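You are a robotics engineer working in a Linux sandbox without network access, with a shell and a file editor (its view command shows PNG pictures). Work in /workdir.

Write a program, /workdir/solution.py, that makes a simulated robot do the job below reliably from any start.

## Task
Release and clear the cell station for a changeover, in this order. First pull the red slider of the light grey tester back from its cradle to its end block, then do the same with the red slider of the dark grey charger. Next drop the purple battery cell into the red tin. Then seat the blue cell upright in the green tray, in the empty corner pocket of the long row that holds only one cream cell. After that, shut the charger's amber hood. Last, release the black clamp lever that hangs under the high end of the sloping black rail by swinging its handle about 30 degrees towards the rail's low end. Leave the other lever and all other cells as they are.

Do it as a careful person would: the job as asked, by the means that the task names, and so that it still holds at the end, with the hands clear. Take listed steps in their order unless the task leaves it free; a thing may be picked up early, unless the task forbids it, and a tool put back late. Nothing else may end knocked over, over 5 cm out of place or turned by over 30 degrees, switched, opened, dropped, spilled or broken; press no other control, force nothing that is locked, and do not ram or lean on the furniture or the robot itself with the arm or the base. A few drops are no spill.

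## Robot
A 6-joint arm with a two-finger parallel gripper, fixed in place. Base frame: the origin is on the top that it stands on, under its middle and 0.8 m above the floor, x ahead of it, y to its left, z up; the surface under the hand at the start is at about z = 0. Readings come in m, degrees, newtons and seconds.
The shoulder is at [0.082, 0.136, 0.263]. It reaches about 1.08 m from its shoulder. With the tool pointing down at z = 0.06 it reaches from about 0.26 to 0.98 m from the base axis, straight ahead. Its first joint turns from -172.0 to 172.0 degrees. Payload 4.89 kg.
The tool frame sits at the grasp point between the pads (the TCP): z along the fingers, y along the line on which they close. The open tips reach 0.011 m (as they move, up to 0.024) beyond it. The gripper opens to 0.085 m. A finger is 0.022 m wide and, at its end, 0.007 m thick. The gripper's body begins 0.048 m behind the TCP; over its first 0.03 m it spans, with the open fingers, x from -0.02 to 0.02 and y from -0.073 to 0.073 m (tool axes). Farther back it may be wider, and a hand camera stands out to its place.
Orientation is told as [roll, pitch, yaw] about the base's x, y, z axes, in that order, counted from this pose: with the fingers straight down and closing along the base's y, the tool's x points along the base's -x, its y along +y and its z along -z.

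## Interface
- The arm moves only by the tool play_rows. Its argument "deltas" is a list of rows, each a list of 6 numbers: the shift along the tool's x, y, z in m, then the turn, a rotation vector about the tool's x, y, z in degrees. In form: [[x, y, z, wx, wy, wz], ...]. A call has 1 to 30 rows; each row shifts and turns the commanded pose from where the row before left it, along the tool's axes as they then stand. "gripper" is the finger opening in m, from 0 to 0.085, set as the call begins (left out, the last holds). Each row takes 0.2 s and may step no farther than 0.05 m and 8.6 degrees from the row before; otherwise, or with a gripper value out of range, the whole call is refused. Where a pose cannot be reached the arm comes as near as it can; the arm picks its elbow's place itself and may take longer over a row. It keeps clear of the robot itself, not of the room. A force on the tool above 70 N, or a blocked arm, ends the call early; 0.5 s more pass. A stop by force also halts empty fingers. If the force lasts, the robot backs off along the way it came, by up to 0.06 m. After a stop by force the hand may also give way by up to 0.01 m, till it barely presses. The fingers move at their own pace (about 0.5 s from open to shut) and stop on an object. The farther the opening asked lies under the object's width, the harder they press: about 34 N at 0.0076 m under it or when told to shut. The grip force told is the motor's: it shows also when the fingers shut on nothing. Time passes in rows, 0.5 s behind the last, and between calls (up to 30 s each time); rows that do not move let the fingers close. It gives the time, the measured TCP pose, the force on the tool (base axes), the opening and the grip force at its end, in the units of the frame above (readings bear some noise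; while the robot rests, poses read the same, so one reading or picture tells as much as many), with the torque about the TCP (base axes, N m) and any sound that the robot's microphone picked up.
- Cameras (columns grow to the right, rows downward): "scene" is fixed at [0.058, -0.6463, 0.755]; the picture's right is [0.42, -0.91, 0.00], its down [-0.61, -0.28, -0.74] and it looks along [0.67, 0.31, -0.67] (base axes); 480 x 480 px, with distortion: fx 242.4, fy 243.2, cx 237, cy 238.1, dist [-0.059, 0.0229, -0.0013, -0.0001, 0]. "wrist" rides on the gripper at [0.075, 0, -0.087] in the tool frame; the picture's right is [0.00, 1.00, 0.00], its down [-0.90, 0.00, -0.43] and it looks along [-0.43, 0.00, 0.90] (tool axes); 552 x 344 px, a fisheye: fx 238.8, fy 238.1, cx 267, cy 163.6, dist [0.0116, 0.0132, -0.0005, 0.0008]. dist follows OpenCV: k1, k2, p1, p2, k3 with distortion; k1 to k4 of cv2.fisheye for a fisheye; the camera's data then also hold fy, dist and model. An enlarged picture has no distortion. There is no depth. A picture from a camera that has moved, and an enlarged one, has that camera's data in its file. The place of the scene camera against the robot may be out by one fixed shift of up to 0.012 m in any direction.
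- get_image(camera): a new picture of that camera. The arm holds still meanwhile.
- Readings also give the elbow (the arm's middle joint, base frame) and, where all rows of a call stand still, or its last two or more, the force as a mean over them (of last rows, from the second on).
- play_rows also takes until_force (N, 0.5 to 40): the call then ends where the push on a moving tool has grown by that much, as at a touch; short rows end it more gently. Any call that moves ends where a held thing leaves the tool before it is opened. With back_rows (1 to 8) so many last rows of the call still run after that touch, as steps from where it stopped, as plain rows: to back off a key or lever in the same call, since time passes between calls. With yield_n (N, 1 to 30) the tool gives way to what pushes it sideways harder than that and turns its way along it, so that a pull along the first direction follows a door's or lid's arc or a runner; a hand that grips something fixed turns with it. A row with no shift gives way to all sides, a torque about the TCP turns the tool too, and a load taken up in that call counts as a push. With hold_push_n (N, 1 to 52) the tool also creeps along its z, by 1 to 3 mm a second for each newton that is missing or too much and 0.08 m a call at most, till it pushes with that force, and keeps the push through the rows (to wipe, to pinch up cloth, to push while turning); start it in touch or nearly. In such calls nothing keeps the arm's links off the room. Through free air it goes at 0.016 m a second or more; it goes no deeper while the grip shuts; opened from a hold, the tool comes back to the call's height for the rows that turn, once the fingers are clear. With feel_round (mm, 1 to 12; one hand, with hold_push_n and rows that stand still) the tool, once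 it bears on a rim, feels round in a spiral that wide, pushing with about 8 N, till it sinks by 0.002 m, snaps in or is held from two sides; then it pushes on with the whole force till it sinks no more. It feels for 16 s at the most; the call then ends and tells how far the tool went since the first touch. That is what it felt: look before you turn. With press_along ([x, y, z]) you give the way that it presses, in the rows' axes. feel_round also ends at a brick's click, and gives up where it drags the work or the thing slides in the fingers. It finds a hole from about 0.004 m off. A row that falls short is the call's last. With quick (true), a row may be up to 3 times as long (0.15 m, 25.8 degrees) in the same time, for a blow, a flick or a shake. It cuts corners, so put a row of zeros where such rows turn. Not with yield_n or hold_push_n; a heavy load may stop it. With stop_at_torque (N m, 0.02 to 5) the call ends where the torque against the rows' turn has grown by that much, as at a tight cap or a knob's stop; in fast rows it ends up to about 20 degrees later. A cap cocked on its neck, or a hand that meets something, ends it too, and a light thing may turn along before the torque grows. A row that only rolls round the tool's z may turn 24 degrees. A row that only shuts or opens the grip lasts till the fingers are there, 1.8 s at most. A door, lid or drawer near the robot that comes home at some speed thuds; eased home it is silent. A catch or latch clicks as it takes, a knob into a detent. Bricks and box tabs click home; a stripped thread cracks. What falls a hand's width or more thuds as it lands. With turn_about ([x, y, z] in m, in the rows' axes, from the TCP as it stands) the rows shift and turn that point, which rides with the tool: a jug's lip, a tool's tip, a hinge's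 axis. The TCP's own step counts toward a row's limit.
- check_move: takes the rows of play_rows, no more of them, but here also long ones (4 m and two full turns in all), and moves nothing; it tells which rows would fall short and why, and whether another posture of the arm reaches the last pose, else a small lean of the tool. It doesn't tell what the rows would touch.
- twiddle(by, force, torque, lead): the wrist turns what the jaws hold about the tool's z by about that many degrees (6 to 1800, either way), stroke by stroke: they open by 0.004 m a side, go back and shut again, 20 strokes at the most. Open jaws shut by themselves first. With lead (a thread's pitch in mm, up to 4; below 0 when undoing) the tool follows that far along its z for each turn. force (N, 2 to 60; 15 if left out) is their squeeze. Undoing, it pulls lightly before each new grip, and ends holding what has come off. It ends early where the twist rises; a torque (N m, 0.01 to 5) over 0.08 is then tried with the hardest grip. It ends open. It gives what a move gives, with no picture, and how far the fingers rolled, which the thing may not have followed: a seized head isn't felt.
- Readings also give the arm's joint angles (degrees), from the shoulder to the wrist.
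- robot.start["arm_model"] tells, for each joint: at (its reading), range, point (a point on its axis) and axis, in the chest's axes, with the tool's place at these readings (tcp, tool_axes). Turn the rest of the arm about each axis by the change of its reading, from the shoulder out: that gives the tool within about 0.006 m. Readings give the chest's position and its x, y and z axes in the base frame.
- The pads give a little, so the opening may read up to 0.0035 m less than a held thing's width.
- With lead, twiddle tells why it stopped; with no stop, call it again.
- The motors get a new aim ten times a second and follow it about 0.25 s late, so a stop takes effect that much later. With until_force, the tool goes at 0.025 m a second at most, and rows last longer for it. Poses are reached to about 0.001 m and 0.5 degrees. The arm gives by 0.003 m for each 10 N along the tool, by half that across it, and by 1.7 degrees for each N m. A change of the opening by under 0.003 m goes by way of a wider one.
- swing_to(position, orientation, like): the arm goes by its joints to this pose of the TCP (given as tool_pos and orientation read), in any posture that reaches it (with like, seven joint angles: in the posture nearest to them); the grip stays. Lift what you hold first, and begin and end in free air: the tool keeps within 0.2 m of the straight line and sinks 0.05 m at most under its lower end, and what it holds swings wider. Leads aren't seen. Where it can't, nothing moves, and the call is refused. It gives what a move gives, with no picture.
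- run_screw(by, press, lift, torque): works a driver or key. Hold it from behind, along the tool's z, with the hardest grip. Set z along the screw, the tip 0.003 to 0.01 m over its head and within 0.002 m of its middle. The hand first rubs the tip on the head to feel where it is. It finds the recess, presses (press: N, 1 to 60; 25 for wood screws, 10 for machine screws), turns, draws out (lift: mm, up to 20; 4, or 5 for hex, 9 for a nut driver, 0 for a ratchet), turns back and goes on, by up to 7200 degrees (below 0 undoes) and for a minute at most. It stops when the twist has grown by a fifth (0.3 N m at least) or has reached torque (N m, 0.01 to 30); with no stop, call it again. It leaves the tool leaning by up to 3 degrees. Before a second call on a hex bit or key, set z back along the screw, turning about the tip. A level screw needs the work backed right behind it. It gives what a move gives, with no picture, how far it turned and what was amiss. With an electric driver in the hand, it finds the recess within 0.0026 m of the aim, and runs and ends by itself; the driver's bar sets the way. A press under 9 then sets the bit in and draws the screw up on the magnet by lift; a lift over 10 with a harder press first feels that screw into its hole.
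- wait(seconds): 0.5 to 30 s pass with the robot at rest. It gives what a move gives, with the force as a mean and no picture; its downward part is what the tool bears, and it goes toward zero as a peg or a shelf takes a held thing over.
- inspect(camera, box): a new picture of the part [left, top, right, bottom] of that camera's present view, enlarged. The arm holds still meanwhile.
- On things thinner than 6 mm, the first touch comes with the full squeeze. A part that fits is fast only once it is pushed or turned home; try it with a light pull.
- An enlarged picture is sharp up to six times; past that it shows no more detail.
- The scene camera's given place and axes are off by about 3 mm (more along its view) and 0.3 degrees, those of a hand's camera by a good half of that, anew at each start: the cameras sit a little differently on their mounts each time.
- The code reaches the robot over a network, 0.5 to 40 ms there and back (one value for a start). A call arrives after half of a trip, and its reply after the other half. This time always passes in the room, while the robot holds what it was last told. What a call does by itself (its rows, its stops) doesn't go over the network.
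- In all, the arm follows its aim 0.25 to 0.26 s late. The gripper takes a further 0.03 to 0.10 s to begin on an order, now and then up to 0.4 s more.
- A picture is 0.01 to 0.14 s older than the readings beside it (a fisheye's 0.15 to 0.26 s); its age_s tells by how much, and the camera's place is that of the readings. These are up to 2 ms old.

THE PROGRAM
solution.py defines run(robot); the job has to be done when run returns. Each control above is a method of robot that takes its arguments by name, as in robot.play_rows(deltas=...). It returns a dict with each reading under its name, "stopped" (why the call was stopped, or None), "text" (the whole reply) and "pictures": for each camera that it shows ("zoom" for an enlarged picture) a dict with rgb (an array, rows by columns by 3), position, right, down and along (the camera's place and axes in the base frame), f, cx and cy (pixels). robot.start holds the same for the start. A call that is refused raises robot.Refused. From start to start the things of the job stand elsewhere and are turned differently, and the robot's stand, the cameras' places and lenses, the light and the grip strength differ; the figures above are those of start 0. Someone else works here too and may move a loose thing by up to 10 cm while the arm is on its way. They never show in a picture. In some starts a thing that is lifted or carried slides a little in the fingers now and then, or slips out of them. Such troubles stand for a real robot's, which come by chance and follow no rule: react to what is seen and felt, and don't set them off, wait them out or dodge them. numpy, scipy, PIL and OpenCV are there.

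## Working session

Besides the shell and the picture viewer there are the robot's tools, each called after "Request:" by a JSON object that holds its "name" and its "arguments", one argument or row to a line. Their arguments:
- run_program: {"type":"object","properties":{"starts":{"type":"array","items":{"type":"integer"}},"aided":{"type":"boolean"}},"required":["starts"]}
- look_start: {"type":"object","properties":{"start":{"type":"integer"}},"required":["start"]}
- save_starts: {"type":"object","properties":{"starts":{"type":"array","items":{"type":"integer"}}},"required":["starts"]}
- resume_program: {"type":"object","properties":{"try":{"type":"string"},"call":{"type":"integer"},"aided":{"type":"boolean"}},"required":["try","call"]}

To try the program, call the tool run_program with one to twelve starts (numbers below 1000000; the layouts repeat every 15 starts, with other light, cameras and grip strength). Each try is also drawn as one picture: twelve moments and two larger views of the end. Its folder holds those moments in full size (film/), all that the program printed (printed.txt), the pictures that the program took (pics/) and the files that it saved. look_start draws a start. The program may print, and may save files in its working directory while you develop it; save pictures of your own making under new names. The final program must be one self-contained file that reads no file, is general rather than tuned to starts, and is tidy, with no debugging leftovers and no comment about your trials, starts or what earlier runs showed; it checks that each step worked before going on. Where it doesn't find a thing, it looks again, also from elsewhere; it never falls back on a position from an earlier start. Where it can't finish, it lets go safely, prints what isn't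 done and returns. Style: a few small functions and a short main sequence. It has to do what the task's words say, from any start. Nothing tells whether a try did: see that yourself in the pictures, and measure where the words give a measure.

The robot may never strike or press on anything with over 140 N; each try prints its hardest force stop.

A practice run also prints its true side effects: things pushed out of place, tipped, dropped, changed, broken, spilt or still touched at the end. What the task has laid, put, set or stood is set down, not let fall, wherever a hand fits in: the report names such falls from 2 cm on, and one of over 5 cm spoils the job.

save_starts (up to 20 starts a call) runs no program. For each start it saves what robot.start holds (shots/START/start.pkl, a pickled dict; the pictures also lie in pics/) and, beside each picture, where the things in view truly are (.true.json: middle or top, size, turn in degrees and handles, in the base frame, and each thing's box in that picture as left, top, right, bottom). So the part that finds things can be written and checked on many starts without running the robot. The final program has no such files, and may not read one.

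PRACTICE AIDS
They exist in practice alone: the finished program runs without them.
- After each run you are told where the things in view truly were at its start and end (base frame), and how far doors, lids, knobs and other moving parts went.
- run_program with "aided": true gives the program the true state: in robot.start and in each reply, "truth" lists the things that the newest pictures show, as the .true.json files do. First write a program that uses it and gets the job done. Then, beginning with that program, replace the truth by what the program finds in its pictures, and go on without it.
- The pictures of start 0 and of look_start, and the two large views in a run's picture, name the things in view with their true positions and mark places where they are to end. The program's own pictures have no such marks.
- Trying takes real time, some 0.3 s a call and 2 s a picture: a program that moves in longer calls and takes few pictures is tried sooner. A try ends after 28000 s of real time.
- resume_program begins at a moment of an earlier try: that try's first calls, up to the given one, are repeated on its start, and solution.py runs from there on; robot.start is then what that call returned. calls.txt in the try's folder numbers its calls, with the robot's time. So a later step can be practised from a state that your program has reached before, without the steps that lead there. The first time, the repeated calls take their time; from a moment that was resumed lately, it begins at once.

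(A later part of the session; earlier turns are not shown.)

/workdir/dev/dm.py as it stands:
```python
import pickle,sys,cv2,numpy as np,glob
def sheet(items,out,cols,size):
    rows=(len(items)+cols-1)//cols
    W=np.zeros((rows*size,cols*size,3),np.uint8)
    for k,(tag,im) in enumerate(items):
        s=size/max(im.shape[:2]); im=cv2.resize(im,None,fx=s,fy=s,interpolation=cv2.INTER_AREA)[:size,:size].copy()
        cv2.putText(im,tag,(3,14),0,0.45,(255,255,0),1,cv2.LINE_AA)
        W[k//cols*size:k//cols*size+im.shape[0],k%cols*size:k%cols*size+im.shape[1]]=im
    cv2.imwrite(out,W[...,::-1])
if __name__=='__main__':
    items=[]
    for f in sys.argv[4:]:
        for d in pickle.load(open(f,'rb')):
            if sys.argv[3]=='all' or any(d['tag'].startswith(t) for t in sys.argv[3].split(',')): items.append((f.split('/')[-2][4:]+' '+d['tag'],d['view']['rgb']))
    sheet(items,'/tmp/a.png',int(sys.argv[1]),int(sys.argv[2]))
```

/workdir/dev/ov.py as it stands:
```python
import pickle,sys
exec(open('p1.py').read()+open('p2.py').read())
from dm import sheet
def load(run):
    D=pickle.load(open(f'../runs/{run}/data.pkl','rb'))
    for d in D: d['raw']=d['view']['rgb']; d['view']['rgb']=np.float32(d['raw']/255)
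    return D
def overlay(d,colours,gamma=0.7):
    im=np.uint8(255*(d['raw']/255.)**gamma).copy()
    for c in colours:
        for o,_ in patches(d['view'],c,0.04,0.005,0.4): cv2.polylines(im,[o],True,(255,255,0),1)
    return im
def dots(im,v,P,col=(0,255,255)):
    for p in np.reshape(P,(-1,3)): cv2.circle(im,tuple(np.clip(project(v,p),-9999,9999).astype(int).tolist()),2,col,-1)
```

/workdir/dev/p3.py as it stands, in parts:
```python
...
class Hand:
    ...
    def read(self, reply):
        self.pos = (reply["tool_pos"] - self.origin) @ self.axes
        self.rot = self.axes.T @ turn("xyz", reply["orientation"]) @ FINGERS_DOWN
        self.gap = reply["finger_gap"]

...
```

Request:
{"name": "run_program", "arguments": {
  "starts": [6,10,11,12,13,14,3,2],
  "aided": true
}}

```text
start 6: the program ran to its end; ended at 74 s after 86 calls; force stops 0; side effects: none; picture: runs/025_start6/film.png
truly, at the start (base frame, m): red tester probe middle [0.268, -0.732, 0.056], slid to 0.013 (shut 0.0, open 0.013); red charger probe middle [0.06, -0.529, 0.056], slid to 0.013 (shut 0.0, open 0.013); purple returned cell middle [-0.026, -0.834, 0.035], turned -85.0 degrees; red reject tin middle [0.35, -0.405, 0.048], turned 125.0 degrees; blue returned cell middle [0.091, -0.687, 0.035], turned -45.0 degrees; green finished tray pocket one top [0.366, -0.795, 0.003], turned -45.0 degrees; amber charger hood middle [0.077, -0.456, 0.093], turned to 80.0 degrees (shut 0.0, open 80.0); left black clamp lever middle [0.682, -0.752, 0.209], turned to -0.0 degrees (shut 0.0, open 32.0); orange charge button middle [0.119, -0.585, 0.045], slid to -0.0 (shut 0.0, open 0.003); black charge dial middle [0.159, -0.517, 0.049], turned to 0.0 degrees (shut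 0.0, open 90.0)
truly, at the end (base frame, m): red tester probe middle [0.268, -0.732, 0.056], slid to 0.013 (shut 0.0, open 0.013); red charger probe middle [0.06, -0.529, 0.056], slid to 0.013 (shut 0.0, open 0.013); purple returned cell middle [0.313, -0.464, 0.011], turned 76.0 degrees; red reject tin middle [0.35, -0.405, 0.048], turned 125.0 degrees; blue returned cell middle [0.091, -0.687, 0.035], turned -45.0 degrees; green finished tray pocket one top [0.366, -0.795, 0.003], turned -45.0 degrees; amber charger hood middle [0.077, -0.456, 0.093], turned to 80.0 degrees (shut 0.0, open 80.0); left black clamp lever middle [0.682, -0.752, 0.209], turned to -0.0 degrees (shut 0.0, open 32.0); new cell middle [0.46, -0.86, 0.038], turned -65.0 degrees; new cell middle [0.487, -0.887, 0.038], turned 139.0 degrees; labelled cell middle [0.446, -0.768, 0.038], turned -116.0 degrees; new cell middle [0.487, -0.833, 0.038], turned 174.0 degrees; green test button middle [0.34, -0.689, 0.045], slid to -0.0 (shut 0.0, open 0.003); green finished tray middle [0.42, -0.768, 0.013], turned -45.0 degrees; new cell middle [0.514, -0.913, 0.038], turned -54.0 degrees; new cell middle [0.514, -0.86, 0.038], turned 91.0 degrees
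truly, parts that move: red tester probe slides from 0 (shut) to 13 (open) mm: 13 at the start, 13 to 13 on the way, 13 at the end; red charger probe slides from 0 (shut) to 13 (open) mm: 13 at the start, 13 to 13 on the way, 13 at the end; amber charger hood turns from 0 (shut) to 80 (open) degrees: 80 at the start, 80 to 80 on the way, 80 at the end; left black clamp lever turns from 0 (shut) to 32 (open) degrees: -0 at the start, -0 to -0 on the way, -0 at the end; orange charge button slides from 0 (shut) to 3 (open) mm: -0 at the start, -0 to -0 on the way, -0 at the end; black charge dial turns from 0 (shut) to 90 (open) degrees: 0 at the start, 0 to 0 on the way, 0 at the end; charger contact pin slides from 0 (shut) to 4 (open) mm: -0 at the start, -0 to -0 on the way, -0 at the end; tester contact pin slides from 0 (shut) to 4 (open) mm: -0 at the start, -0 to -0 on the way, -0 at the end
The purple cell slipped out of the fingers.
Stopped: the purple cell is not to be seen within reach. Not done: purple; blue.

start 10: the program ran to its end; ended at 191 s after 171 calls; force stops 0; side effects: none; picture: runs/025_start10/film.png
truly, at the start (base frame, m): red tester probe middle [0.707, -0.328, 0.056], slid to 0.013 (shut 0.0, open 0.013); red charger probe middle [0.416, -0.332, 0.056], slid to 0.013 (shut 0.0, open 0.013); purple returned cell middle [0.751, -0.532, 0.035], turned -170.0 degrees; red reject tin middle [0.558, -0.127, 0.048], turned 139.0 degrees; blue returned cell middle [0.55, -0.438, 0.035], turned 0.0 degrees; green finished tray pocket one top [0.821, -0.32, 0.003], turned 0.0 degrees; amber charger hood middle [0.377, -0.268, 0.093], turned to 80.0 degrees (shut 0.0, open 80.0); left black clamp lever middle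 [1.014, -0.05, 0.209], turned to -0.0 degrees (shut 0.0, open 32.0); black charge dial middle [0.478, -0.253, 0.049], turned to 0.0 degrees (shut 0.0, open 90.0); orange charge button middle [0.498, -0.33, 0.045], slid to -0.0 (shut 0.0, open 0.003); green test button middle [0.728, -0.247, 0.045], slid to -0.0 (shut 0.0, open 0.003); charger contact pin middle [0.321, -0.332, 0.054], slid to -0.0 (shut 0.0, open 0.004); labelled cell middle [0.821, -0.206, 0.038], turned 63.0 degrees; labelled cell middle [0.859, -0.244, 0.038], turned -71.0 degrees; labelled cell middle [0.859, -0.206, 0.038], turned -46.0 degrees; green finished tray middle [0.84, -0.263, 0.013], turned 0.0 degrees
truly, at the end (base frame, m): red tester probe middle [0.707, -0.328, 0.056], slid to 0.013 (shut 0.0, open 0.013); red charger probe middle [0.416, -0.332, 0.056], slid to 0.013 (shut 0.0, open 0.013); purple returned cell middle [0.556, -0.127, 0.015], turned -119.0 degrees; red reject tin middle [0.556, -0.127, 0.048], turned 140.0 degrees; blue returned cell middle [0.807, -0.28, 0.061], turned 42.0 degrees; green finished tray pocket one top [0.821, -0.32, 0.003], turned 0.0 degrees; amber charger hood middle [0.377, -0.268, 0.093], turned to 80.0 degrees (shut 0.0, open 80.0); labelled cell middle [0.859, -0.244, 0.038], turned -71.0 degrees; labelled cell middle [0.821, -0.206, 0.038], turned 63.0 degrees; green test button middle [0.728, -0.247, 0.045], slid to -0.0 (shut 0.0, open 0.003); labelled cell middle [0.859, -0.206, 0.038], turned -46.0 degrees; green finished tray middle [0.84, -0.263, 0.013], turned 0.0 degrees; new cell middle [0.933, -0.261, 0.038], turned -141.0 degrees; new cell middle [0.933, -0.299, 0.038], turned -20.0 degrees; new cell middle [0.971, -0.261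, 0.038], turned 136.0 degrees; new cell middle [0.971, -0.299, 0.038], turned -176.0 degrees
truly, parts that move: red tester probe slides from 0 (shut) to 13 (open) mm: 13 at the start, 13 to 13 on the way, 13 at the end; red charger probe slides from 0 (shut) to 13 (open) mm: 13 at the start, 13 to 13 on the way, 13 at the end; amber charger hood turns from 0 (shut) to 80 (open) degrees: 80 at the start, 80 to 80 on the way, 80 at the end; left black clamp lever turns from 0 (shut) to 32 (open) degrees: -0 at the start, -0 to -0 on the way, -0 at the end; black charge dial turns from 0 (shut) to 90 (open) degrees: 0 at the start, 0 to 0 on the way, 0 at the end; orange charge button slides from 0 (shut) to 3 (open) mm: -0 at the start, -0 to -0 on the way, -0 at the end; green test button slides from 0 (shut) to 3 (open) mm: -0 at the start, -0 to -0 on the way, -0 at the end; charger contact pin slides from 0 (shut) to 4 (open) mm: -0 at the start, -0 to -0 on the way, -0 at the end
The purple cell slipped out of the fingers.
The blue cell slipped out of the fingers.
Stopped: the blue cell cannot be reached. Not done: blue.

start 11: the program ran to its end; ended at 73 s after 69 calls; force stops 0; side effects: none; picture: runs/025_start11/film.png
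truly, at the start (base frame, m): red tester probe middle [0.707, -0.378, 0.056], slid to 0.013 (shut 0.0, open 0.013); red charger probe middle [0.416, -0.382, 0.056], slid to 0.013 (shut 0.0, open 0.013); purple returned cell middle [0.508, -0.557, 0.035], turned 172.0 degrees; red reject tin middle [0.543, -0.183, 0.048], turned -80.0 degrees; blue returned cell middle [0.55, -0.453, 0.035], turned 0.0 degrees; green finished tray pocket one top [0.821, -0.335, 0.003], turned 0.0 degrees; amber charger hood middle [0.377, -0.318, 0.093], turned to 80.0 degrees (shut 0.0, open 80.0); left black clamp lever middle [1.014, -0.1, 0.209], turned to -0.0 degrees (shut 0.0, open 32.0)
truly, at the end (base frame, m): red tester probe middle [0.707, -0.378, 0.056], slid to 0.013 (shut 0.0, open 0.013); red charger probe middle [0.416, -0.382, 0.056], slid to 0.013 (shut 0.0, open 0.013); purple returned cell middle [0.557, -0.247, 0.011], turned 112.0 degrees; red reject tin middle [0.543, -0.182, 0.048], turned -80.0 degrees; blue returned cell middle [0.55, -0.453, 0.035], turned 0.0 degrees; green finished tray pocket one top [0.821, -0.335, 0.003], turned 0.0 degrees; amber charger hood middle [0.377, -0.318, 0.093], turned to 80.0 degrees (shut 0.0, open 80.0); left black clamp lever middle [1.014, -0.1, 0.209], turned to -0.0 degrees (shut 0.0, open 32.0); new cell middle [0.933, -0.314, 0.038], turned -20.0 degrees; green test button middle [0.728, -0.297, 0.045], slid to -0.0 (shut 0.0, open 0.003); new cell middle [0.971, -0.314, 0.038], turned -176.0 degrees; new cell middle [0.933, -0.276, 0.038], turned -141.0 degrees; labelled cell middle [0.859, -0.259, 0.038], turned -71.0 degrees; green finished tray middle [0.84, -0.278, 0.013], turned 0.0 degrees; new cell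 middle [1.009, -0.314, 0.038], turned -9.0 degrees; new cell middle [0.971, -0.276, 0.038], turned 136.0 degrees
truly, parts that move: red tester probe slides from 0 (shut) to 13 (open) mm: 13 at the start, 13 to 13 on the way, 13 at the end; red charger probe slides from 0 (shut) to 13 (open) mm: 13 at the start, 13 to 13 on the way, 13 at the end; amber charger hood turns from 0 (shut) to 80 (open) degrees: 80 at the start, 80 to 80 on the way, 80 at the end; left black clamp lever turns from 0 (shut) to 32 (open) degrees: -0 at the start, -0 to -0 on the way, -0 at the end; green test button slides from 0 (shut) to 3 (open) mm: -0 at the start, -0 to -0 on the way, -0 at the end; orange charge button slides from 0 (shut) to 3 (open) mm: -0 at the start, -0 to -0 on the way, -0 at the end; black charge dial turns from 0 (shut) to 90 (open) degrees: 0 at the start, 0 to 0 on the way, 0 at the end; tester contact pin slides from 0 (shut) to 4 (open) mm: -0 at the start, -0 to -0 on the way, -0 at the end
The purple cell slipped out of the fingers.
Stopped: the purple cell is not to be seen within reach. Not done: purple; blue.

start 12: the program ran to its end; ended at 105 s after 73 calls; force stops 1, the hardest at 78 N; side effects: reject tin tipped; reject tin was pushed out of place; picture: runs/025_start12/film.png
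truly, at the start (base frame, m): red tester probe middle [0.707, -0.328, 0.056], slid to 0.013 (shut 0.0, open 0.013); red charger probe middle [0.416, -0.332, 0.056], slid to 0.013 (shut 0.0, open 0.013); purple returned cell middle [0.588, -0.427, 0.035], turned 14.0 degrees; red reject tin middle [0.535, 0.043, 0.048], turned -26.0 degrees; blue returned cell middle [0.55, -0.423, 0.035], turned 0.0 degrees; green finished tray pocket one top [0.821, -0.305, 0.003], turned 0.0 degrees; amber charger hood middle [0.377, -0.268, 0.093], turned to 80.0 degrees (shut 0.0, open 80.0); left black clamp lever middle [1.014, -0.05, 0.209], turned to -0.0 degrees (shut 0.0, open 32.0); green test button middle [0.728, -0.247, 0.045], slid to -0.0 (shut 0.0, open 0.003); labelled cell middle [0.821, -0.191, 0.038], turned 63.0 degrees; black charge dial middle [0.478, -0.253, 0.049], turned to 0.0 degrees (shut 0.0, open 90.0); labelled cell middle [0.859, -0.191, 0.038], turned -46.0 degrees; labelled cell middle [0.859, -0.229, 0.038], turned -71.0 degrees; orange charge button middle [0.498, -0.33, 0.045], slid to -0.0 (shut 0.0, open 0.003); green finished tray middle [0.84, -0.248, 0.013], turned 0.0 degrees
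truly, at the end (base frame, m): red tester probe middle [0.707, -0.328, 0.056], slid to 0.013 (shut 0.0, open 0.013); red charger probe middle [0.416, -0.332, 0.056], slid to 0.013 (shut 0.0, open 0.013); purple returned cell middle [0.39, 0.084, 0.012], turned 114.0 degrees; red reject tin middle [0.461, 0.078, 0.055], turned -84.0 degrees; blue returned cell middle [0.55, -0.423, 0.035], turned 0.0 degrees; green finished tray pocket one top [0.821, -0.305, 0.003], turned 0.0 degrees; amber charger hood middle [0.377, -0.268, 0.093], turned to 80.0 degrees (shut 0.0, open 80.0); left black clamp lever middle [1.014, -0.05, 0.209], turned to -0.0 degrees (shut 0.0, open 32.0); black charge dial middle [0.478, -0.253, 0.049], turned to 0.0 degrees (shut 0.0, open 90.0); green test button middle [0.728, -0.247, 0.045], slid to -0.0 (shut 0.0, open 0.003); labelled cell middle [0.821, -0.191, 0.038], turned 63.0 degrees
truly, parts that move: red tester probe slides from 0 (shut) to 13 (open) mm: 13 at the start, 13 to 13 on the way, 13 at the end; red charger probe slides from 0 (shut) to 13 (open) mm: 13 at the start, 13 to 13 on the way, 13 at the end; amber charger hood turns from 0 (shut) to 80 (open) degrees: 80 at the start, 80 to 80 on the way, 80 at the end; left black clamp lever turns from 0 (shut) to 32 (open) degrees: -0 at the start, -0 to -0 on the way, -0 at the end; green test button slides from 0 (shut) to 3 (open) mm: -0 at the start, -0 to -0 on the way, -0 at the end; black charge dial turns from 0 (shut) to 90 (open) degrees: 0 at the start, 0 to 0 on the way, 0 at the end; orange charge button slides from 0 (shut) to 3 (open) mm: -0 at the start, -0 to -0 on the way, -0 at the end; charger contact pin slides from 0 (shut) to 4 (open) mm: -0 at the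 start, -0 to -0 on the way, -0 at the end
The purple cell slipped out of the fingers.
Stopped: the hand was stopped on its way. Not done: purple; blue.

start 13: the program ran to its end; ended at 217 s after 166 calls; force stops 0; side effects: none; picture: runs/025_start13/film.png
truly, at the start (base frame, m): red tester probe middle [0.607, -0.328, 0.056], slid to 0.013 (shut 0.0, open 0.013); red charger probe middle [0.316, -0.332, 0.056], slid to 0.013 (shut 0.0, open 0.013); purple returned cell middle [0.421, -0.517, 0.035], turned 54.0 degrees; red reject tin middle [0.586, -0.112, 0.048], turned -88.0 degrees; blue returned cell middle [0.45, -0.372, 0.035], turned 0.0 degrees; green finished tray pocket one top [0.721, -0.254, 0.003], turned 0.0 degrees; amber charger hood middle [0.277, -0.268, 0.093], turned to 80.0 degrees (shut 0.0, open 80.0); left black clamp lever middle [0.914, -0.05, 0.209], turned to -0.0 degrees (shut 0.0, open 32.0); black charge dial middle [0.378, -0.253, 0.049], turned to 0.0 degrees (shut 0.0, open 90.0); orange charge button middle [0.398, -0.33, 0.045], slid to -0.0 (shut 0.0, open 0.003); green test button middle [0.628, -0.247, 0.045], slid to -0.0 (shut 0.0, open 0.003); charger contact pin middle [0.221, -0.332, 0.054], slid to -0.0 (shut 0.0, open 0.004); labelled cell middle [0.721, -0.14, 0.038], turned 63.0 degrees; labelled cell middle [0.759, -0.178, 0.038], turned -71.0 degrees; green finished tray middle [0.74, -0.197, 0.013], turned 0.0 degrees; labelled cell middle [0.759, -0.14, 0.038], turned -46.0 degrees
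truly, at the end (base frame, m): red tester probe middle [0.607, -0.328, 0.056], slid to 0.013 (shut 0.0, open 0.013); red charger probe middle [0.316, -0.332, 0.056], slid to 0.013 (shut 0.0, open 0.013); purple returned cell middle [0.587, -0.114, 0.015], turned 64.0 degrees; red reject tin middle [0.586, -0.113, 0.048], turned -88.0 degrees; blue returned cell middle [0.721, -0.254, 0.038], turned 121.0 degrees; green finished tray pocket one top [0.721, -0.254, 0.003], turned 0.0 degrees; amber charger hood middle [0.277, -0.268, 0.093], turned to 80.0 degrees (shut 0.0, open 80.0); labelled cell middle [0.759, -0.178, 0.038], turned -71.0 degrees; new cell middle [0.833, -0.195, 0.038], turned -141.0 degrees; new cell middle [0.833, -0.233, 0.038], turned -20.0 degrees; labelled cell middle [0.759, -0.14, 0.038], turned -46.0 degrees; new cell middle [0.871, -0.195, 0.038], turned 136.0 degrees; labelled cell middle [0.721, -0.14, 0.038], turned 63.0 degrees; new cell middle [0.871, -0.233, 0.038], turned -176.0 degrees; green finished tray middle [0.74, -0.197, 0.013], turned 0.0 degrees; new cell middle [0.909, -0.233, 0.038], turned -9.0 degrees
truly, parts that move: red tester probe slides from 0 (shut) to 13 (open) mm: 13 at the start, 13 to 13 on the way, 13 at the end; red charger probe slides from 0 (shut) to 13 (open) mm: 13 at the start, 13 to 13 on the way, 13 at the end; amber charger hood turns from 0 (shut) to 80 (open) degrees: 80 at the start, 80 to 80 on the way, 80 at the end; left black clamp lever turns from 0 (shut) to 32 (open) degrees: -0 at the start, -0 to -0 on the way, -0 at the end; black charge dial turns from 0 (shut) to 90 (open) degrees: 0 at the start, 0 to 0 on the way, 0 at the end; orange charge button slides from 0 (shut) to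 3 (open) mm: -0 at the start, -0 to -0 on the way, -0 at the end; green test button slides from 0 (shut) to 3 (open) mm: -0 at the start, -0 to -0 on the way, -0 at the end; charger contact pin slides from 0 (shut) to 4 (open) mm: -0 at the start, -0 to -0 on the way, -0 at the end
The purple cell slipped out of the fingers.
The blue cell slipped out of the fingers.
All steps are done.

start 14: the program ran to its end; ended at 90 s after 79 calls; force stops 0; side effects: none; picture: runs/025_start14/film.png
truly, at the start (base frame, m): red tester probe middle [0.607, -0.328, 0.056], slid to 0.013 (shut 0.0, open 0.013); red charger probe middle [0.316, -0.332, 0.056], slid to 0.013 (shut 0.0, open 0.013); purple returned cell middle [0.559, -0.397, 0.035], turned 117.0 degrees; red reject tin middle [0.416, 0.08, 0.048], turned -68.0 degrees; blue returned cell middle [0.45, -0.384, 0.035], turned 0.0 degrees; green finished tray pocket one top [0.721, -0.266, 0.003], turned 0.0 degrees; amber charger hood middle [0.277, -0.268, 0.093], turned to 80.0 degrees (shut 0.0, open 80.0); left black clamp lever middle [0.914, -0.05, 0.209], turned to -0.0 degrees (shut 0.0, open 32.0); labelled cell middle [0.721, -0.152, 0.038], turned 63.0 degrees; labelled cell middle [0.759, -0.152, 0.038], turned -46.0 degrees; green test button middle [0.628, -0.247, 0.045], slid to -0.0 (shut 0.0, open 0.003); labelled cell middle [0.759, -0.19, 0.038], turned -71.0 degrees; green finished tray middle [0.74, -0.209, 0.013], turned 0.0 degrees; black charge dial middle [0.378, -0.253, 0.049], turned to 0.0 degrees (shut 0.0, open 90.0); new cell middle [0.833, -0.207, 0.038], turned -141.0 degrees
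truly, at the end (base frame, m): red tester probe middle [0.607, -0.328, 0.056], slid to 0.013 (shut 0.0, open 0.013); red charger probe middle [0.316, -0.332, 0.056], slid to 0.013 (shut 0.0, open 0.013); purple returned cell middle [0.542, -0.292, 0.057], turned 178.0 degrees; red reject tin middle [0.416, 0.08, 0.048], turned -68.0 degrees; blue returned cell middle [0.45, -0.384, 0.035], turned 0.0 degrees; green finished tray pocket one top [0.721, -0.266, 0.003], turned 0.0 degrees; amber charger hood middle [0.277, -0.268, 0.093], turned to 80.0 degrees (shut 0.0, open 80.0); left black clamp lever middle [0.914, -0.05, 0.209], turned to -0.0 degrees (shut 0.0, open 32.0); new cell middle [0.833, -0.245, 0.038], turned -20.0 degrees; green test button middle [0.628, -0.247, 0.045], slid to -0.0 (shut 0.0, open 0.003); new cell middle [0.871, -0.245, 0.038], turned -176.0 degrees; new cell middle [0.833, -0.207, 0.038], turned -141.0 degrees; labelled cell middle [0.759, -0.19, 0.038], turned -71.0 degrees; new cell middle [0.909, -0.245, 0.038], turned -9.0 degrees; green finished tray middle [0.74, -0.209, 0.013], turned 0.0 degrees; new cell middle [0.871, -0.207, 0.038], turned 136.0 degrees
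truly, parts that move: red tester probe slides from 0 (shut) to 13 (open) mm: 13 at the start, 13 to 13 on the way, 13 at the end; red charger probe slides from 0 (shut) to 13 (open) mm: 13 at the start, 13 to 13 on the way, 13 at the end; amber charger hood turns from 0 (shut) to 80 (open) degrees: 80 at the start, 80 to 80 on the way, 80 at the end; left black clamp lever turns from 0 (shut) to 32 (open) degrees: -0 at the start, -0 to -0 on the way, -0 at the end; green test button slides from 0 (shut) to 3 (open) mm: -0 at the start, -0 to -0 on the way, -0 at the end; black charge dial turns from 0 (shut) to 90 (open) degrees: 0 at the start, 0 to 0 on the way, 0 at the end; tester contact pin slides from 0 (shut) to 4 (open) mm: -0 at the start, -0 to -0 on the way, -0 at the end; orange charge button slides from 0 (shut) to 3 (open) mm: -0 at the start, -0 to -0 on the way, -0 at the end
The purple cell slipped out of the fingers.
Stopped: the purple cell is not to be seen within reach. Not done: purple; blue.

start 3: the program ran to its end; ended at 158 s after 131 calls; force stops 0; side effects: flat cell was dropped, not set down; picture: runs/025_start3/film.png
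truly, at the start (base frame, m): red tester probe middle [0.328, 0.607, 0.056], slid to 0.013 (shut 0.0, open 0.013); red charger probe middle [0.332, 0.316, 0.056], slid to 0.013 (shut 0.0, open 0.013); purple returned cell middle [0.552, 0.798, 0.035], turned 64.0 degrees; red reject tin middle [0.085, 0.525, 0.048], turned 155.0 degrees; blue returned cell middle [0.408, 0.45, 0.035], turned 90.0 degrees; green finished tray pocket one top [0.29, 0.721, 0.003], turned 90.0 degrees; amber charger hood middle [0.268, 0.277, 0.093], turned to 80.0 degrees (shut 0.0, open 80.0); left black clamp lever middle [0.05, 0.914, 0.209], turned to -0.0 degrees (shut 0.0, open 32.0); orange charge button middle [0.33, 0.398, 0.045], slid to -0.0 (shut 0.0, open 0.003); black charge dial middle [0.253, 0.378, 0.049], turned to 0.0 degrees (shut 0.0, open 90.0); green test button middle [0.247, 0.628, 0.045], slid to -0.0 (shut 0.0, open 0.003)
truly, at the end (base frame, m): red tester probe middle [0.328, 0.607, 0.056], slid to 0.013 (shut 0.0, open 0.013); red reject tin middle [0.085, 0.524, 0.048], turned 154.0 degrees; blue returned cell middle [0.29, 0.72, 0.038], turned 49.0 degrees; green finished tray pocket one top [0.29, 0.721, 0.003], turned 90.0 degrees; amber charger hood middle [0.268, 0.277, 0.093], turned to 80.0 degrees (shut 0.0, open 80.0); left black clamp lever middle [0.05, 0.914, 0.209], turned to -0.0 degrees (shut 0.0, open 32.0); labelled cell middle [0.214, 0.759, 0.038], turned 19.0 degrees; labelled cell middle [0.176, 0.759, 0.038], turned 44.0 degrees; labelled cell middle [0.176, 0.721, 0.038], turned 153.0 degrees; new cell middle [0.231, 0.833, 0.038], turned -51.0 degrees; new cell middle [0.269, 0.833, 0.038], turned 70.0 degrees; green finished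 tray middle [0.233, 0.74, 0.013], turned 90.0 degrees; new cell middle [0.231, 0.871, 0.038], turned -134.0 degrees; green test button middle [0.247, 0.628, 0.045], slid to -0.0 (shut 0.0, open 0.003); new cell middle [0.269, 0.871, 0.038], turned -86.0 degrees; new cell middle [0.269, 0.909, 0.038], turned 81.0 degrees
truly, parts that move: red tester probe slides from 0 (shut) to 13 (open) mm: 13 at the start, 13 to 13 on the way, 13 at the end; red charger probe slides from 0 (shut) to 13 (open) mm: 13 at the start, 13 to 13 on the way, 13 at the end; amber charger hood turns from 0 (shut) to 80 (open) degrees: 80 at the start, 80 to 80 on the way, 80 at the end; left black clamp lever turns from 0 (shut) to 32 (open) degrees: -0 at the start, -0 to -0 on the way, -0 at the end; orange charge button slides from 0 (shut) to 3 (open) mm: -0 at the start, -0 to -0 on the way, -0 at the end; black charge dial turns from 0 (shut) to 90 (open) degrees: 0 at the start, 0 to 0 on the way, 0 at the end; green test button slides from 0 (shut) to 3 (open) mm: -0 at the start, -0 to -0 on the way, -0 at the end; tester contact pin slides from 0 (shut) to 4 (open) mm: -0 at the start, -0 to -0 on the way, -0 at the end
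The purple cell slipped out of the fingers.
The blue cell slipped out of the fingers.
All steps are done.

start 2: the program ran to its end; ended at 228 s after 176 calls; force stops 0; side effects: none; picture: runs/025_start2/film.png
truly, at the start (base frame, m): red tester probe middle [0.268, -0.732, 0.056], slid to 0.013 (shut 0.0, open 0.013); red charger probe middle [0.06, -0.529, 0.056], slid to 0.013 (shut 0.0, open 0.013); purple returned cell middle [-0.064, -0.746, 0.035], turned -90.0 degrees; red reject tin middle [0.395, -0.517, 0.048], turned -176.0 degrees; blue returned cell middle [0.09, -0.688, 0.035], turned -45.0 degrees; green finished tray pocket one top [0.365, -0.796, 0.003], turned -45.0 degrees; amber charger hood middle [0.077, -0.456, 0.093], turned to 80.0 degrees (shut 0.0, open 80.0); left black clamp lever middle [0.682, -0.752, 0.209], turned to -0.0 degrees (shut 0.0, open 32.0)
truly, at the end (base frame, m): red tester probe middle [0.268, -0.732, 0.056], slid to 0.013 (shut 0.0, open 0.013); red charger probe middle [0.06, -0.529, 0.056], slid to 0.013 (shut 0.0, open 0.013); red reject tin middle [0.395, -0.517, 0.048], turned -176.0 degrees; blue returned cell middle [0.365, -0.796, 0.038], turned 152.0 degrees; green finished tray pocket one top [0.365, -0.796, 0.003], turned -45.0 degrees; amber charger hood middle [0.077, -0.456, 0.093], turned to 80.0 degrees (shut 0.0, open 80.0); left black clamp lever middle [0.682, -0.752, 0.209], turned to -0.0 degrees (shut 0.0, open 32.0); labelled cell middle [0.446, -0.769, 0.038], turned -116.0 degrees; labelled cell middle [0.446, -0.715, 0.038], turned 18.0 degrees; labelled cell middle [0.473, -0.742, 0.038], turned -91.0 degrees; green test button middle [0.34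, -0.689, 0.045], slid to -0.0 (shut 0.0, open 0.003); green finished tray middle [0.419, -0.769, 0.013], turned -45.0 degrees; new cell middle [0.486, -0.833, 0.038], turned 174.0 degrees; new cell middle [0.459, -0.86, 0.038], turned -65.0 degrees; new cell middle [0.513, -0.86, 0.038], turned 91.0 degrees; new cell middle [0.486, -0.887, 0.038], turned 139.0 degrees
truly, parts that move: red tester probe slides from 0 (shut) to 13 (open) mm: 13 at the start, 13 to 13 on the way, 13 at the end; red charger probe slides from 0 (shut) to 13 (open) mm: 13 at the start, 13 to 13 on the way, 13 at the end; amber charger hood turns from 0 (shut) to 80 (open) degrees: 80 at the start, 80 to 80 on the way, 80 at the end; left black clamp lever turns from 0 (shut) to 32 (open) degrees: -0 at the start, -0 to -0 on the way, -0 at the end; green test button slides from 0 (shut) to 3 (open) mm: -0 at the start, -0 to -0 on the way, -0 at the end; tester contact pin slides from 0 (shut) to 4 (open) mm: -0 at the start, -0 to -0 on the way, -0 at the end; orange charge button slides from 0 (shut) to 3 (open) mm: -0 at the start, -0 to -0 on the way, -0 at the end; black charge dial turns from 0 (shut) to 90 (open) degrees: 0 at the start, 0 to 0 on the way, 0 at the end
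The purple cell slipped out of the fingers.
The blue cell slipped out of the fingers.
All steps are done.
```

```bash
cd /workdir/runs; sed -n '/INJECTED/,$p' 025_start12/log.txt | cut -c1-165 | tail -42
```

```text
obs purple cell [-141.    61.3   10.5  272.1   90. ] misfit 0.73 err [ 7.5  2.3 -0.5]
 choose None
 choose None
 choose [-146.    61.2   25.5] head -178 lean 0 room 1
  #46 t60 21  [-146.4   60.4  175.2] e [-0.4 -0.8  0.2] F [-0.1 -0.8  0.3] g 0.04 j -42 136 
  #47 t62 5  [-147.5   61.   116.6] e [-1.5 -0.2  1.1] F [ 0.4 -0.2  0. ] g 0.04 j -42 136 
 look 11 close_in wrist
obs blue cell None misfit -1.0 truth [-158.3  -96.    35. ]
obs purple cell [-149.6   60.    10.5  273.6   90. ] misfit 0.55 err [-1.1  0.9 -0.5]
 choose None
 choose None
 choose [-154.6   59.7   25.5] head -176 lean 0 room 5
  #50 t64 1 {'gripper': 0.085} [-147.4   61.   116.3] e [-1.  -0.1  0.5] F [ 0.  -0.8  0.2] g 0.08 j -42 136 
  #51 t65 4  [-154.9   59.5  115.6] e [-0.3 -0.2  0.1] F [ 0.5 -0.6  0.1] g 0.08 j -42 134 
  #52 t70 22 {'until_force': 4} [-154.9   60.1   26.4] e [-0.3  0.4  0.9] F [-0.   0.1  0.3] g 0.08 j -42 134 
  #53 t71 1 {'gripper': 0} [-154.6   60.3   25.9] e [0.1 0.5 0.2] F [ 0.3 -0.3  0.2] g 0.07 j -42 134 
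  #54 t73 4  [-155.    60.4   55.6] e [-0.3  0.5 -0.2] F [0.3 0.3 0. ] g 0.07 j -42 134 
picked [ 4.9  0.  15.4 90.  90. ]
 choose [-172.8  369.8   85.2] head -11 lean 0 room 46
  #56 t74 6  [-154.6   59.8  174.7] e [ 0.1 -0.2 -0.3] F [-0.7  0.1 -0.6] g 0.07 j -42 134 
  #57 t81 30  [-172.9  367.7  190.1] e [-0.1 -2.1 -0.1] F [-0.2 -0.  -0.5] g 0.07 j -12 1 
  #58 t82 1  [-172.3  369.7  189.6] e [ 0.5 -0.1 -0.6] F [ 0.2  0.7 -0.9] g 0.07 j -11 0 
 look 12 close_in wrist
inhand [ 4.9  0.  15.4 90.  90. ] truth [ 5.9  0.1 15.6] 90
obs tin [-175.8  371.1    0.     0.    -0. ] misfit 2.24 err [ -1.7   1.1 -48. ]
 choose [-173.4  370.7   85. ] head -11 lean 0 room 46
  #61 t83 4  [-173.1  370.3  190.5] e [ 0.3 -0.3  0.5] F [-0.2  0.2 -1.3] g 0.07 j -11 0 
  #62 t89 30 {'until_force': 4} [-173.   370.3   71.4] e [ 0.4 -0.3 11.4] F [ 0.2  0.  -0.4] g 0.07 j -11 0 stopped in row 28: touch
  #63 t90 0 {'seconds': 0.5} [-173.   370.3   71.4] e [ 0.4 -0.3 11.4] F [-0.2 -0.2  0.2] g 0.07 j -11 0 
  #64 t96 1 {'gripper': 0.083} [-173.   370.3   71.3] e [ 0.   0.  -0.1] F [-0.1  0.5  0.2] g 0.08 j -11 0 
  #65 t98 6  [-173.3  371.2  190. ] e [ 0.1  0.6 -0. ] F [-0.1 -0.1 -3.5] g 0.08 j -11 0 
 choose [-175.8  371.1   85. ] head -11 lean 0 room 48
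  #67 t99 4  [-175.6  371.2  189.3] e [ 0.2  0.1 -0.7] F [ 0.3 -0.8 -2.6] g 0.08 j -11 0 
 look 13 close_in wrist
obs tin None misfit -1.0 truth [-176.1  371.   166. ]
 look 14 search scene
obs tin [-120.7  449.7   -0.     0.     0. ] misfit 3.92 err [  55.4   78.6 -166. ]
 choose [-120.7  449.7   85. ] head 29 lean 15 room 24
  #71 t102 10  [-126.5  425.7  192.1] e [ -5.8 -24.    2.1] F [-1.9 -5.1  0. ] g 0.08 j -6 -33 stopped in row 10: the force on the tool passed its limit at 78 N (the
  #72 t103 1 {'gripper': 0.085} [-126.4  425.8  192.3] e [0.1 0.1 0.2] F [ 1.1  0.4 -1. ] g 0.08 j -6 -33 
  #73 t105 5  [-142.3  419.9  260.5] e [ 0.  -1.1  0.4] F [-1.3 -0.5 -0.3] g 0.08 j -8 -34 
cpu 7.54
```

```bash
cd /workdir/runs; for s in 6 11 14; do echo == $s; sed -n '/INJECTED/,$p' 025_start$s/log.txt | grep -E "INJ|obs purple|look|choose None" | cut -c1-120 | paste -sd' ' | sed 's/ look/\n look/g; s/obs purple cell//; s/choose None/cN/g' | head -22; done; echo == 10; tac 025_start10/log.txt | sed '/INJECTED/q' | tac | grep -E "INJ|obs blue|look|choose" | cut -c1-100 | paste -sd' ' | sed 's/ look/\n look/g; s/obs blue cell//; s/choose None/cN/g' | head -12
```

```text
== 6
INJECTED DROP [-158.6   57.4  175. ] 
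 look 10 close_in wrist 
 look 11 search scene  [-161.2  227.2   10.5  210.2   90. ] misfit 0.47 err [-3.2  6.  -0.5]  cN  cN  cN 
 look 12 search wrist obs purple cell [-159.1  220.9   10.5  211.2   90. ] misfit 0.63 err [-1.  -0.2 -0.5]  cN  cN  cN 
 look 13 search wrist obs purple cell [-157.3  218.2   10.5  202.1   90. ] misfit 0.94 err [ 0.8 -3.  -0.5]  cN  cN  cN 
 look 14 search wrist obs purple cell None misfit -1.0 truth [-158.   221.2   11. ] 
 look 15 search wrist obs purple cell None misfit -1.0 truth [-158.   221.2   11. ] 
 look 16 search wrist obs purple cell None misfit -1.0 truth [-158.   221.2   11. ] 
 look 17 search wrist obs purple cell None misfit -1.0 truth [-158.   221.2   11. ] 
 look 18 search scene obs purple cell [-161.3  227.5   10.5  210.6   90. ] misfit 0.4 err [-3.2  6.4 -0.5]  cN  cN  cN 
 look 19 search scene obs purple cell [-161.4  227.3   10.5  211.    90. ] misfit 0.48 err [-3.3  6.1 -0.5]  cN  cN  cN 
 look 20 search scene obs purple cell None misfit -1.0 truth [-158.   221.2   11. ] 
 look 21 search scene obs purple cell None misfit -1.0 truth [-158.   221.2   11. ] 
 look 22 search scene obs purple cell None misfit -1.0 truth [-158.   221.2   11. ] 
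 look 23 search scene obs purple cell None misfit -1.0 truth [-158.   221.2   11. ]
== 11
INJECTED DROP [-165.   139.4  175. ] 
 look 8 close_in wrist 
 look 9 close_in wrist 
 look 10 search scene  [-148.9  131.9   10.5   20.    90. ] misfit 0.89 err [ 2.   1.5 -0.5]  cN  cN  cN 
 look 11 search wrist obs purple cell None misfit -1.0 truth [-150.8  130.4   11. ] 
 look 12 search wrist obs purple cell None misfit 1.87 truth [-150.8  130.4   11. ] 
 look 13 search wrist obs purple cell None misfit -1.0 truth [-150.8  130.4   11. ] 
 look 14 search wrist obs purple cell None misfit -1.0 truth [-150.8  130.4   11. ] 
 look 15 search wrist obs purple cell None misfit -1.0 truth [-150.8  130.4   11. ] 
 look 16 search wrist obs purple cell None misfit -1.0 truth [-150.8  130.4   11. ] 
 look 17 search scene obs purple cell [-149.1  132.8   10.5   18.6   90. ] misfit 0.88 err [ 1.8  2.3 -0.5]  cN  cN  cN 
 look 18 search scene obs purple cell [-149.   132.2   10.5   20.6   90. ] misfit 0.95 err [ 1.8  1.7 -0.5]  cN  cN  cN 
 look 19 search scene obs purple cell [-148.9  131.7   10.5   20.5   90. ] misfit 0.99 err [ 1.9  1.2 -0.5]  cN  cN  cN 
 look 20 search scene obs purple cell None misfit -1.0 truth [-150.8  130.4   11. ] 
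 look 21 search scene obs purple cell None misfit -1.0 truth [-150.8  130.4   11. ] 
 look 22 search scene obs purple cell None misfit -1.0 truth [-150.8  130.4   11. ]
== 14
INJECTED DROP [-67.5  -0.7 175. ] 
 look 8 close_in wrist 
 look 9 close_in wrist 
 look 10 search scene  [-59.8  44.4  36.5 272.8  90. ] misfit 0.6 err [  6.8   7.6 -20.5]  cN  cN  cN 
 look 11 search wrist obs purple cell [-67.8  33.   53.5 268.5  90. ] misfit 0.9 err [-1.2 -3.7 -3.5]  cN 
 look 12 close_in wrist obs purple cell [-65.   34.6  53.5  91.5  90. ] misfit 1.1 err [ 1.6 -2.2 -3.5] 
 look 13 close_in wrist obs purple cell [-64.3  -8.7  34.9   0.   -0. ] misfit 1.61 err [  2.3 -45.5 -22.1]  cN 
 look 14 search wrist obs purple cell [-28.4  22.2  10.5 281.2  90. ] misfit 1.01 err [ 38.2 -14.5 -46.5]  cN  cN  cN 
 look 15 search wrist obs purple cell None misfit -1.0 truth [-66.6  36.7  57. ] 
 look 16 search wrist obs purple cell None misfit -1.0 truth [-66.6  36.7  57. ] 
 look 17 search wrist obs purple cell None misfit -1.0 truth [-66.6  36.7  57. ] 
 look 18 search wrist obs purple cell None misfit -1.0 truth [-66.6  36.7  57. ] 
 look 19 search scene obs purple cell [-59.8  44.6  36.5 273.   90. ] misfit 0.61 err [  6.8   7.8 -20.5]  cN  cN  cN 
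 look 20 search scene obs purple cell None misfit -1.0 truth [-66.6  36.7  57. ] 
 look 21 search scene obs purple cell [-59.7  44.7  36.5 272.8  90. ] misfit 0.64 err [  6.8   7.9 -20.5]  cN  cN  cN 
 look 22 search scene obs purple cell [-59.7  44.4  36.5 272.8  90. ] misfit 0.47 err [  6.9   7.6 -20.5]  cN  cN  cN 
 look 23 search scene obs purple cell None misfit -1.0 truth [-66.6  36.7  57. ] 
 look 24 search scene obs purple cell None misfit -1.0 truth [-66.6  36.7  57. ]
== 10
INJECTED DROP [103.2  47.8 175. ]  choose [147.3  68.1 191.9] head 0 lean 12 room 99 
 look 16 close_in wrist  choose [141.5  64.8 191.9] head 0 lean 12 room 99 
 look 17 search scene  [117.5  64.   35.   -0.    0. ] misfit 0.56 err [ 19.1  15.3 -26. ]  choose [117.5  64.   64. ] head 31 lean 20 room 13 
 look 18 close_in wrist obs blue cell [113.4  56.8  53.5  30.   90. ] misfit 1.37 err [15.   8.1 -7.5]  cN  choose [109.1  54.3  68.5] head 30 lean 0 room 21 
 look 19 close_in wrist obs blue cell None misfit 1.82 truth [98.4 48.7 61. ]  choose [ 64.8 107.9 281.1] head -28 lean 20 room 122 
 look 20 search wrist obs blue cell [108.   38.4  35.   -0.    0. ] misfit 1.01 err [  9.6 -10.3 -26. ]  choose [108.   38.4  64. ] head 0 lean 20 room 19 
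 look 21 close_in wrist obs blue cell None misfit 2.18 truth [98.4 48.7 61. ]  choose [ 134.2 -123.2  281.1] head -23 lean 20 room 204 
 look 22 search wrist obs blue cell None misfit -1.0 truth [98.4 48.7 61. ]  choose [-165.5  247.4  281.1] head -25 lean 20 room 166 
 look 23 search wrist obs blue cell [127.1  26.9  35.    0.   -0. ] misfit 0.23 err [ 28.7 -21.8 -26. ]  choose [127.1  26.9  64. ] head -76 lean 20 room 19 
 look 24 close_in wrist obs blue cell [ 99.7  31.7  53.5 270.6  90. ] misfit 1.38 err [  1.2 -17.   -7.5]  choose [99.8 14.2 69.5] head -89 lean -30 room 25 
 look 25 close_in wrist obs blue cell [100.  59.  35.   0.  -0.] misfit 1.72 err [  1.6  10.2 -26. ]  choose [100.  59.  64.] head 31 lean 0 room 18 
 look 26 close_in wrist obs blue cell None misfit 2.34 truth [98.4 48.7 61. ]  choose [-103.  -194.7  270. ] head -54 lean 0 room 246 
```

```bash
cd /workdir/dev; cat > t.py <<'E'
exec(open('ov.py').read())
items=[]
for run,idx,c in (('025_start14',(10,11,12,13,14),'purple'),('025_start10',(16,18,19,21,24),'blue'),('025_start6',(12,13),'purple'),('025_start11',(11,12,13),'purple')):
    D=load(run)
    for i in idx: items.append((run[4:]+' '+str(i),overlay(D[i],[c])))
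sheet(items,'/tmp/a.png',5,300)
E
python3 t.py
```

```text
(no output)
```

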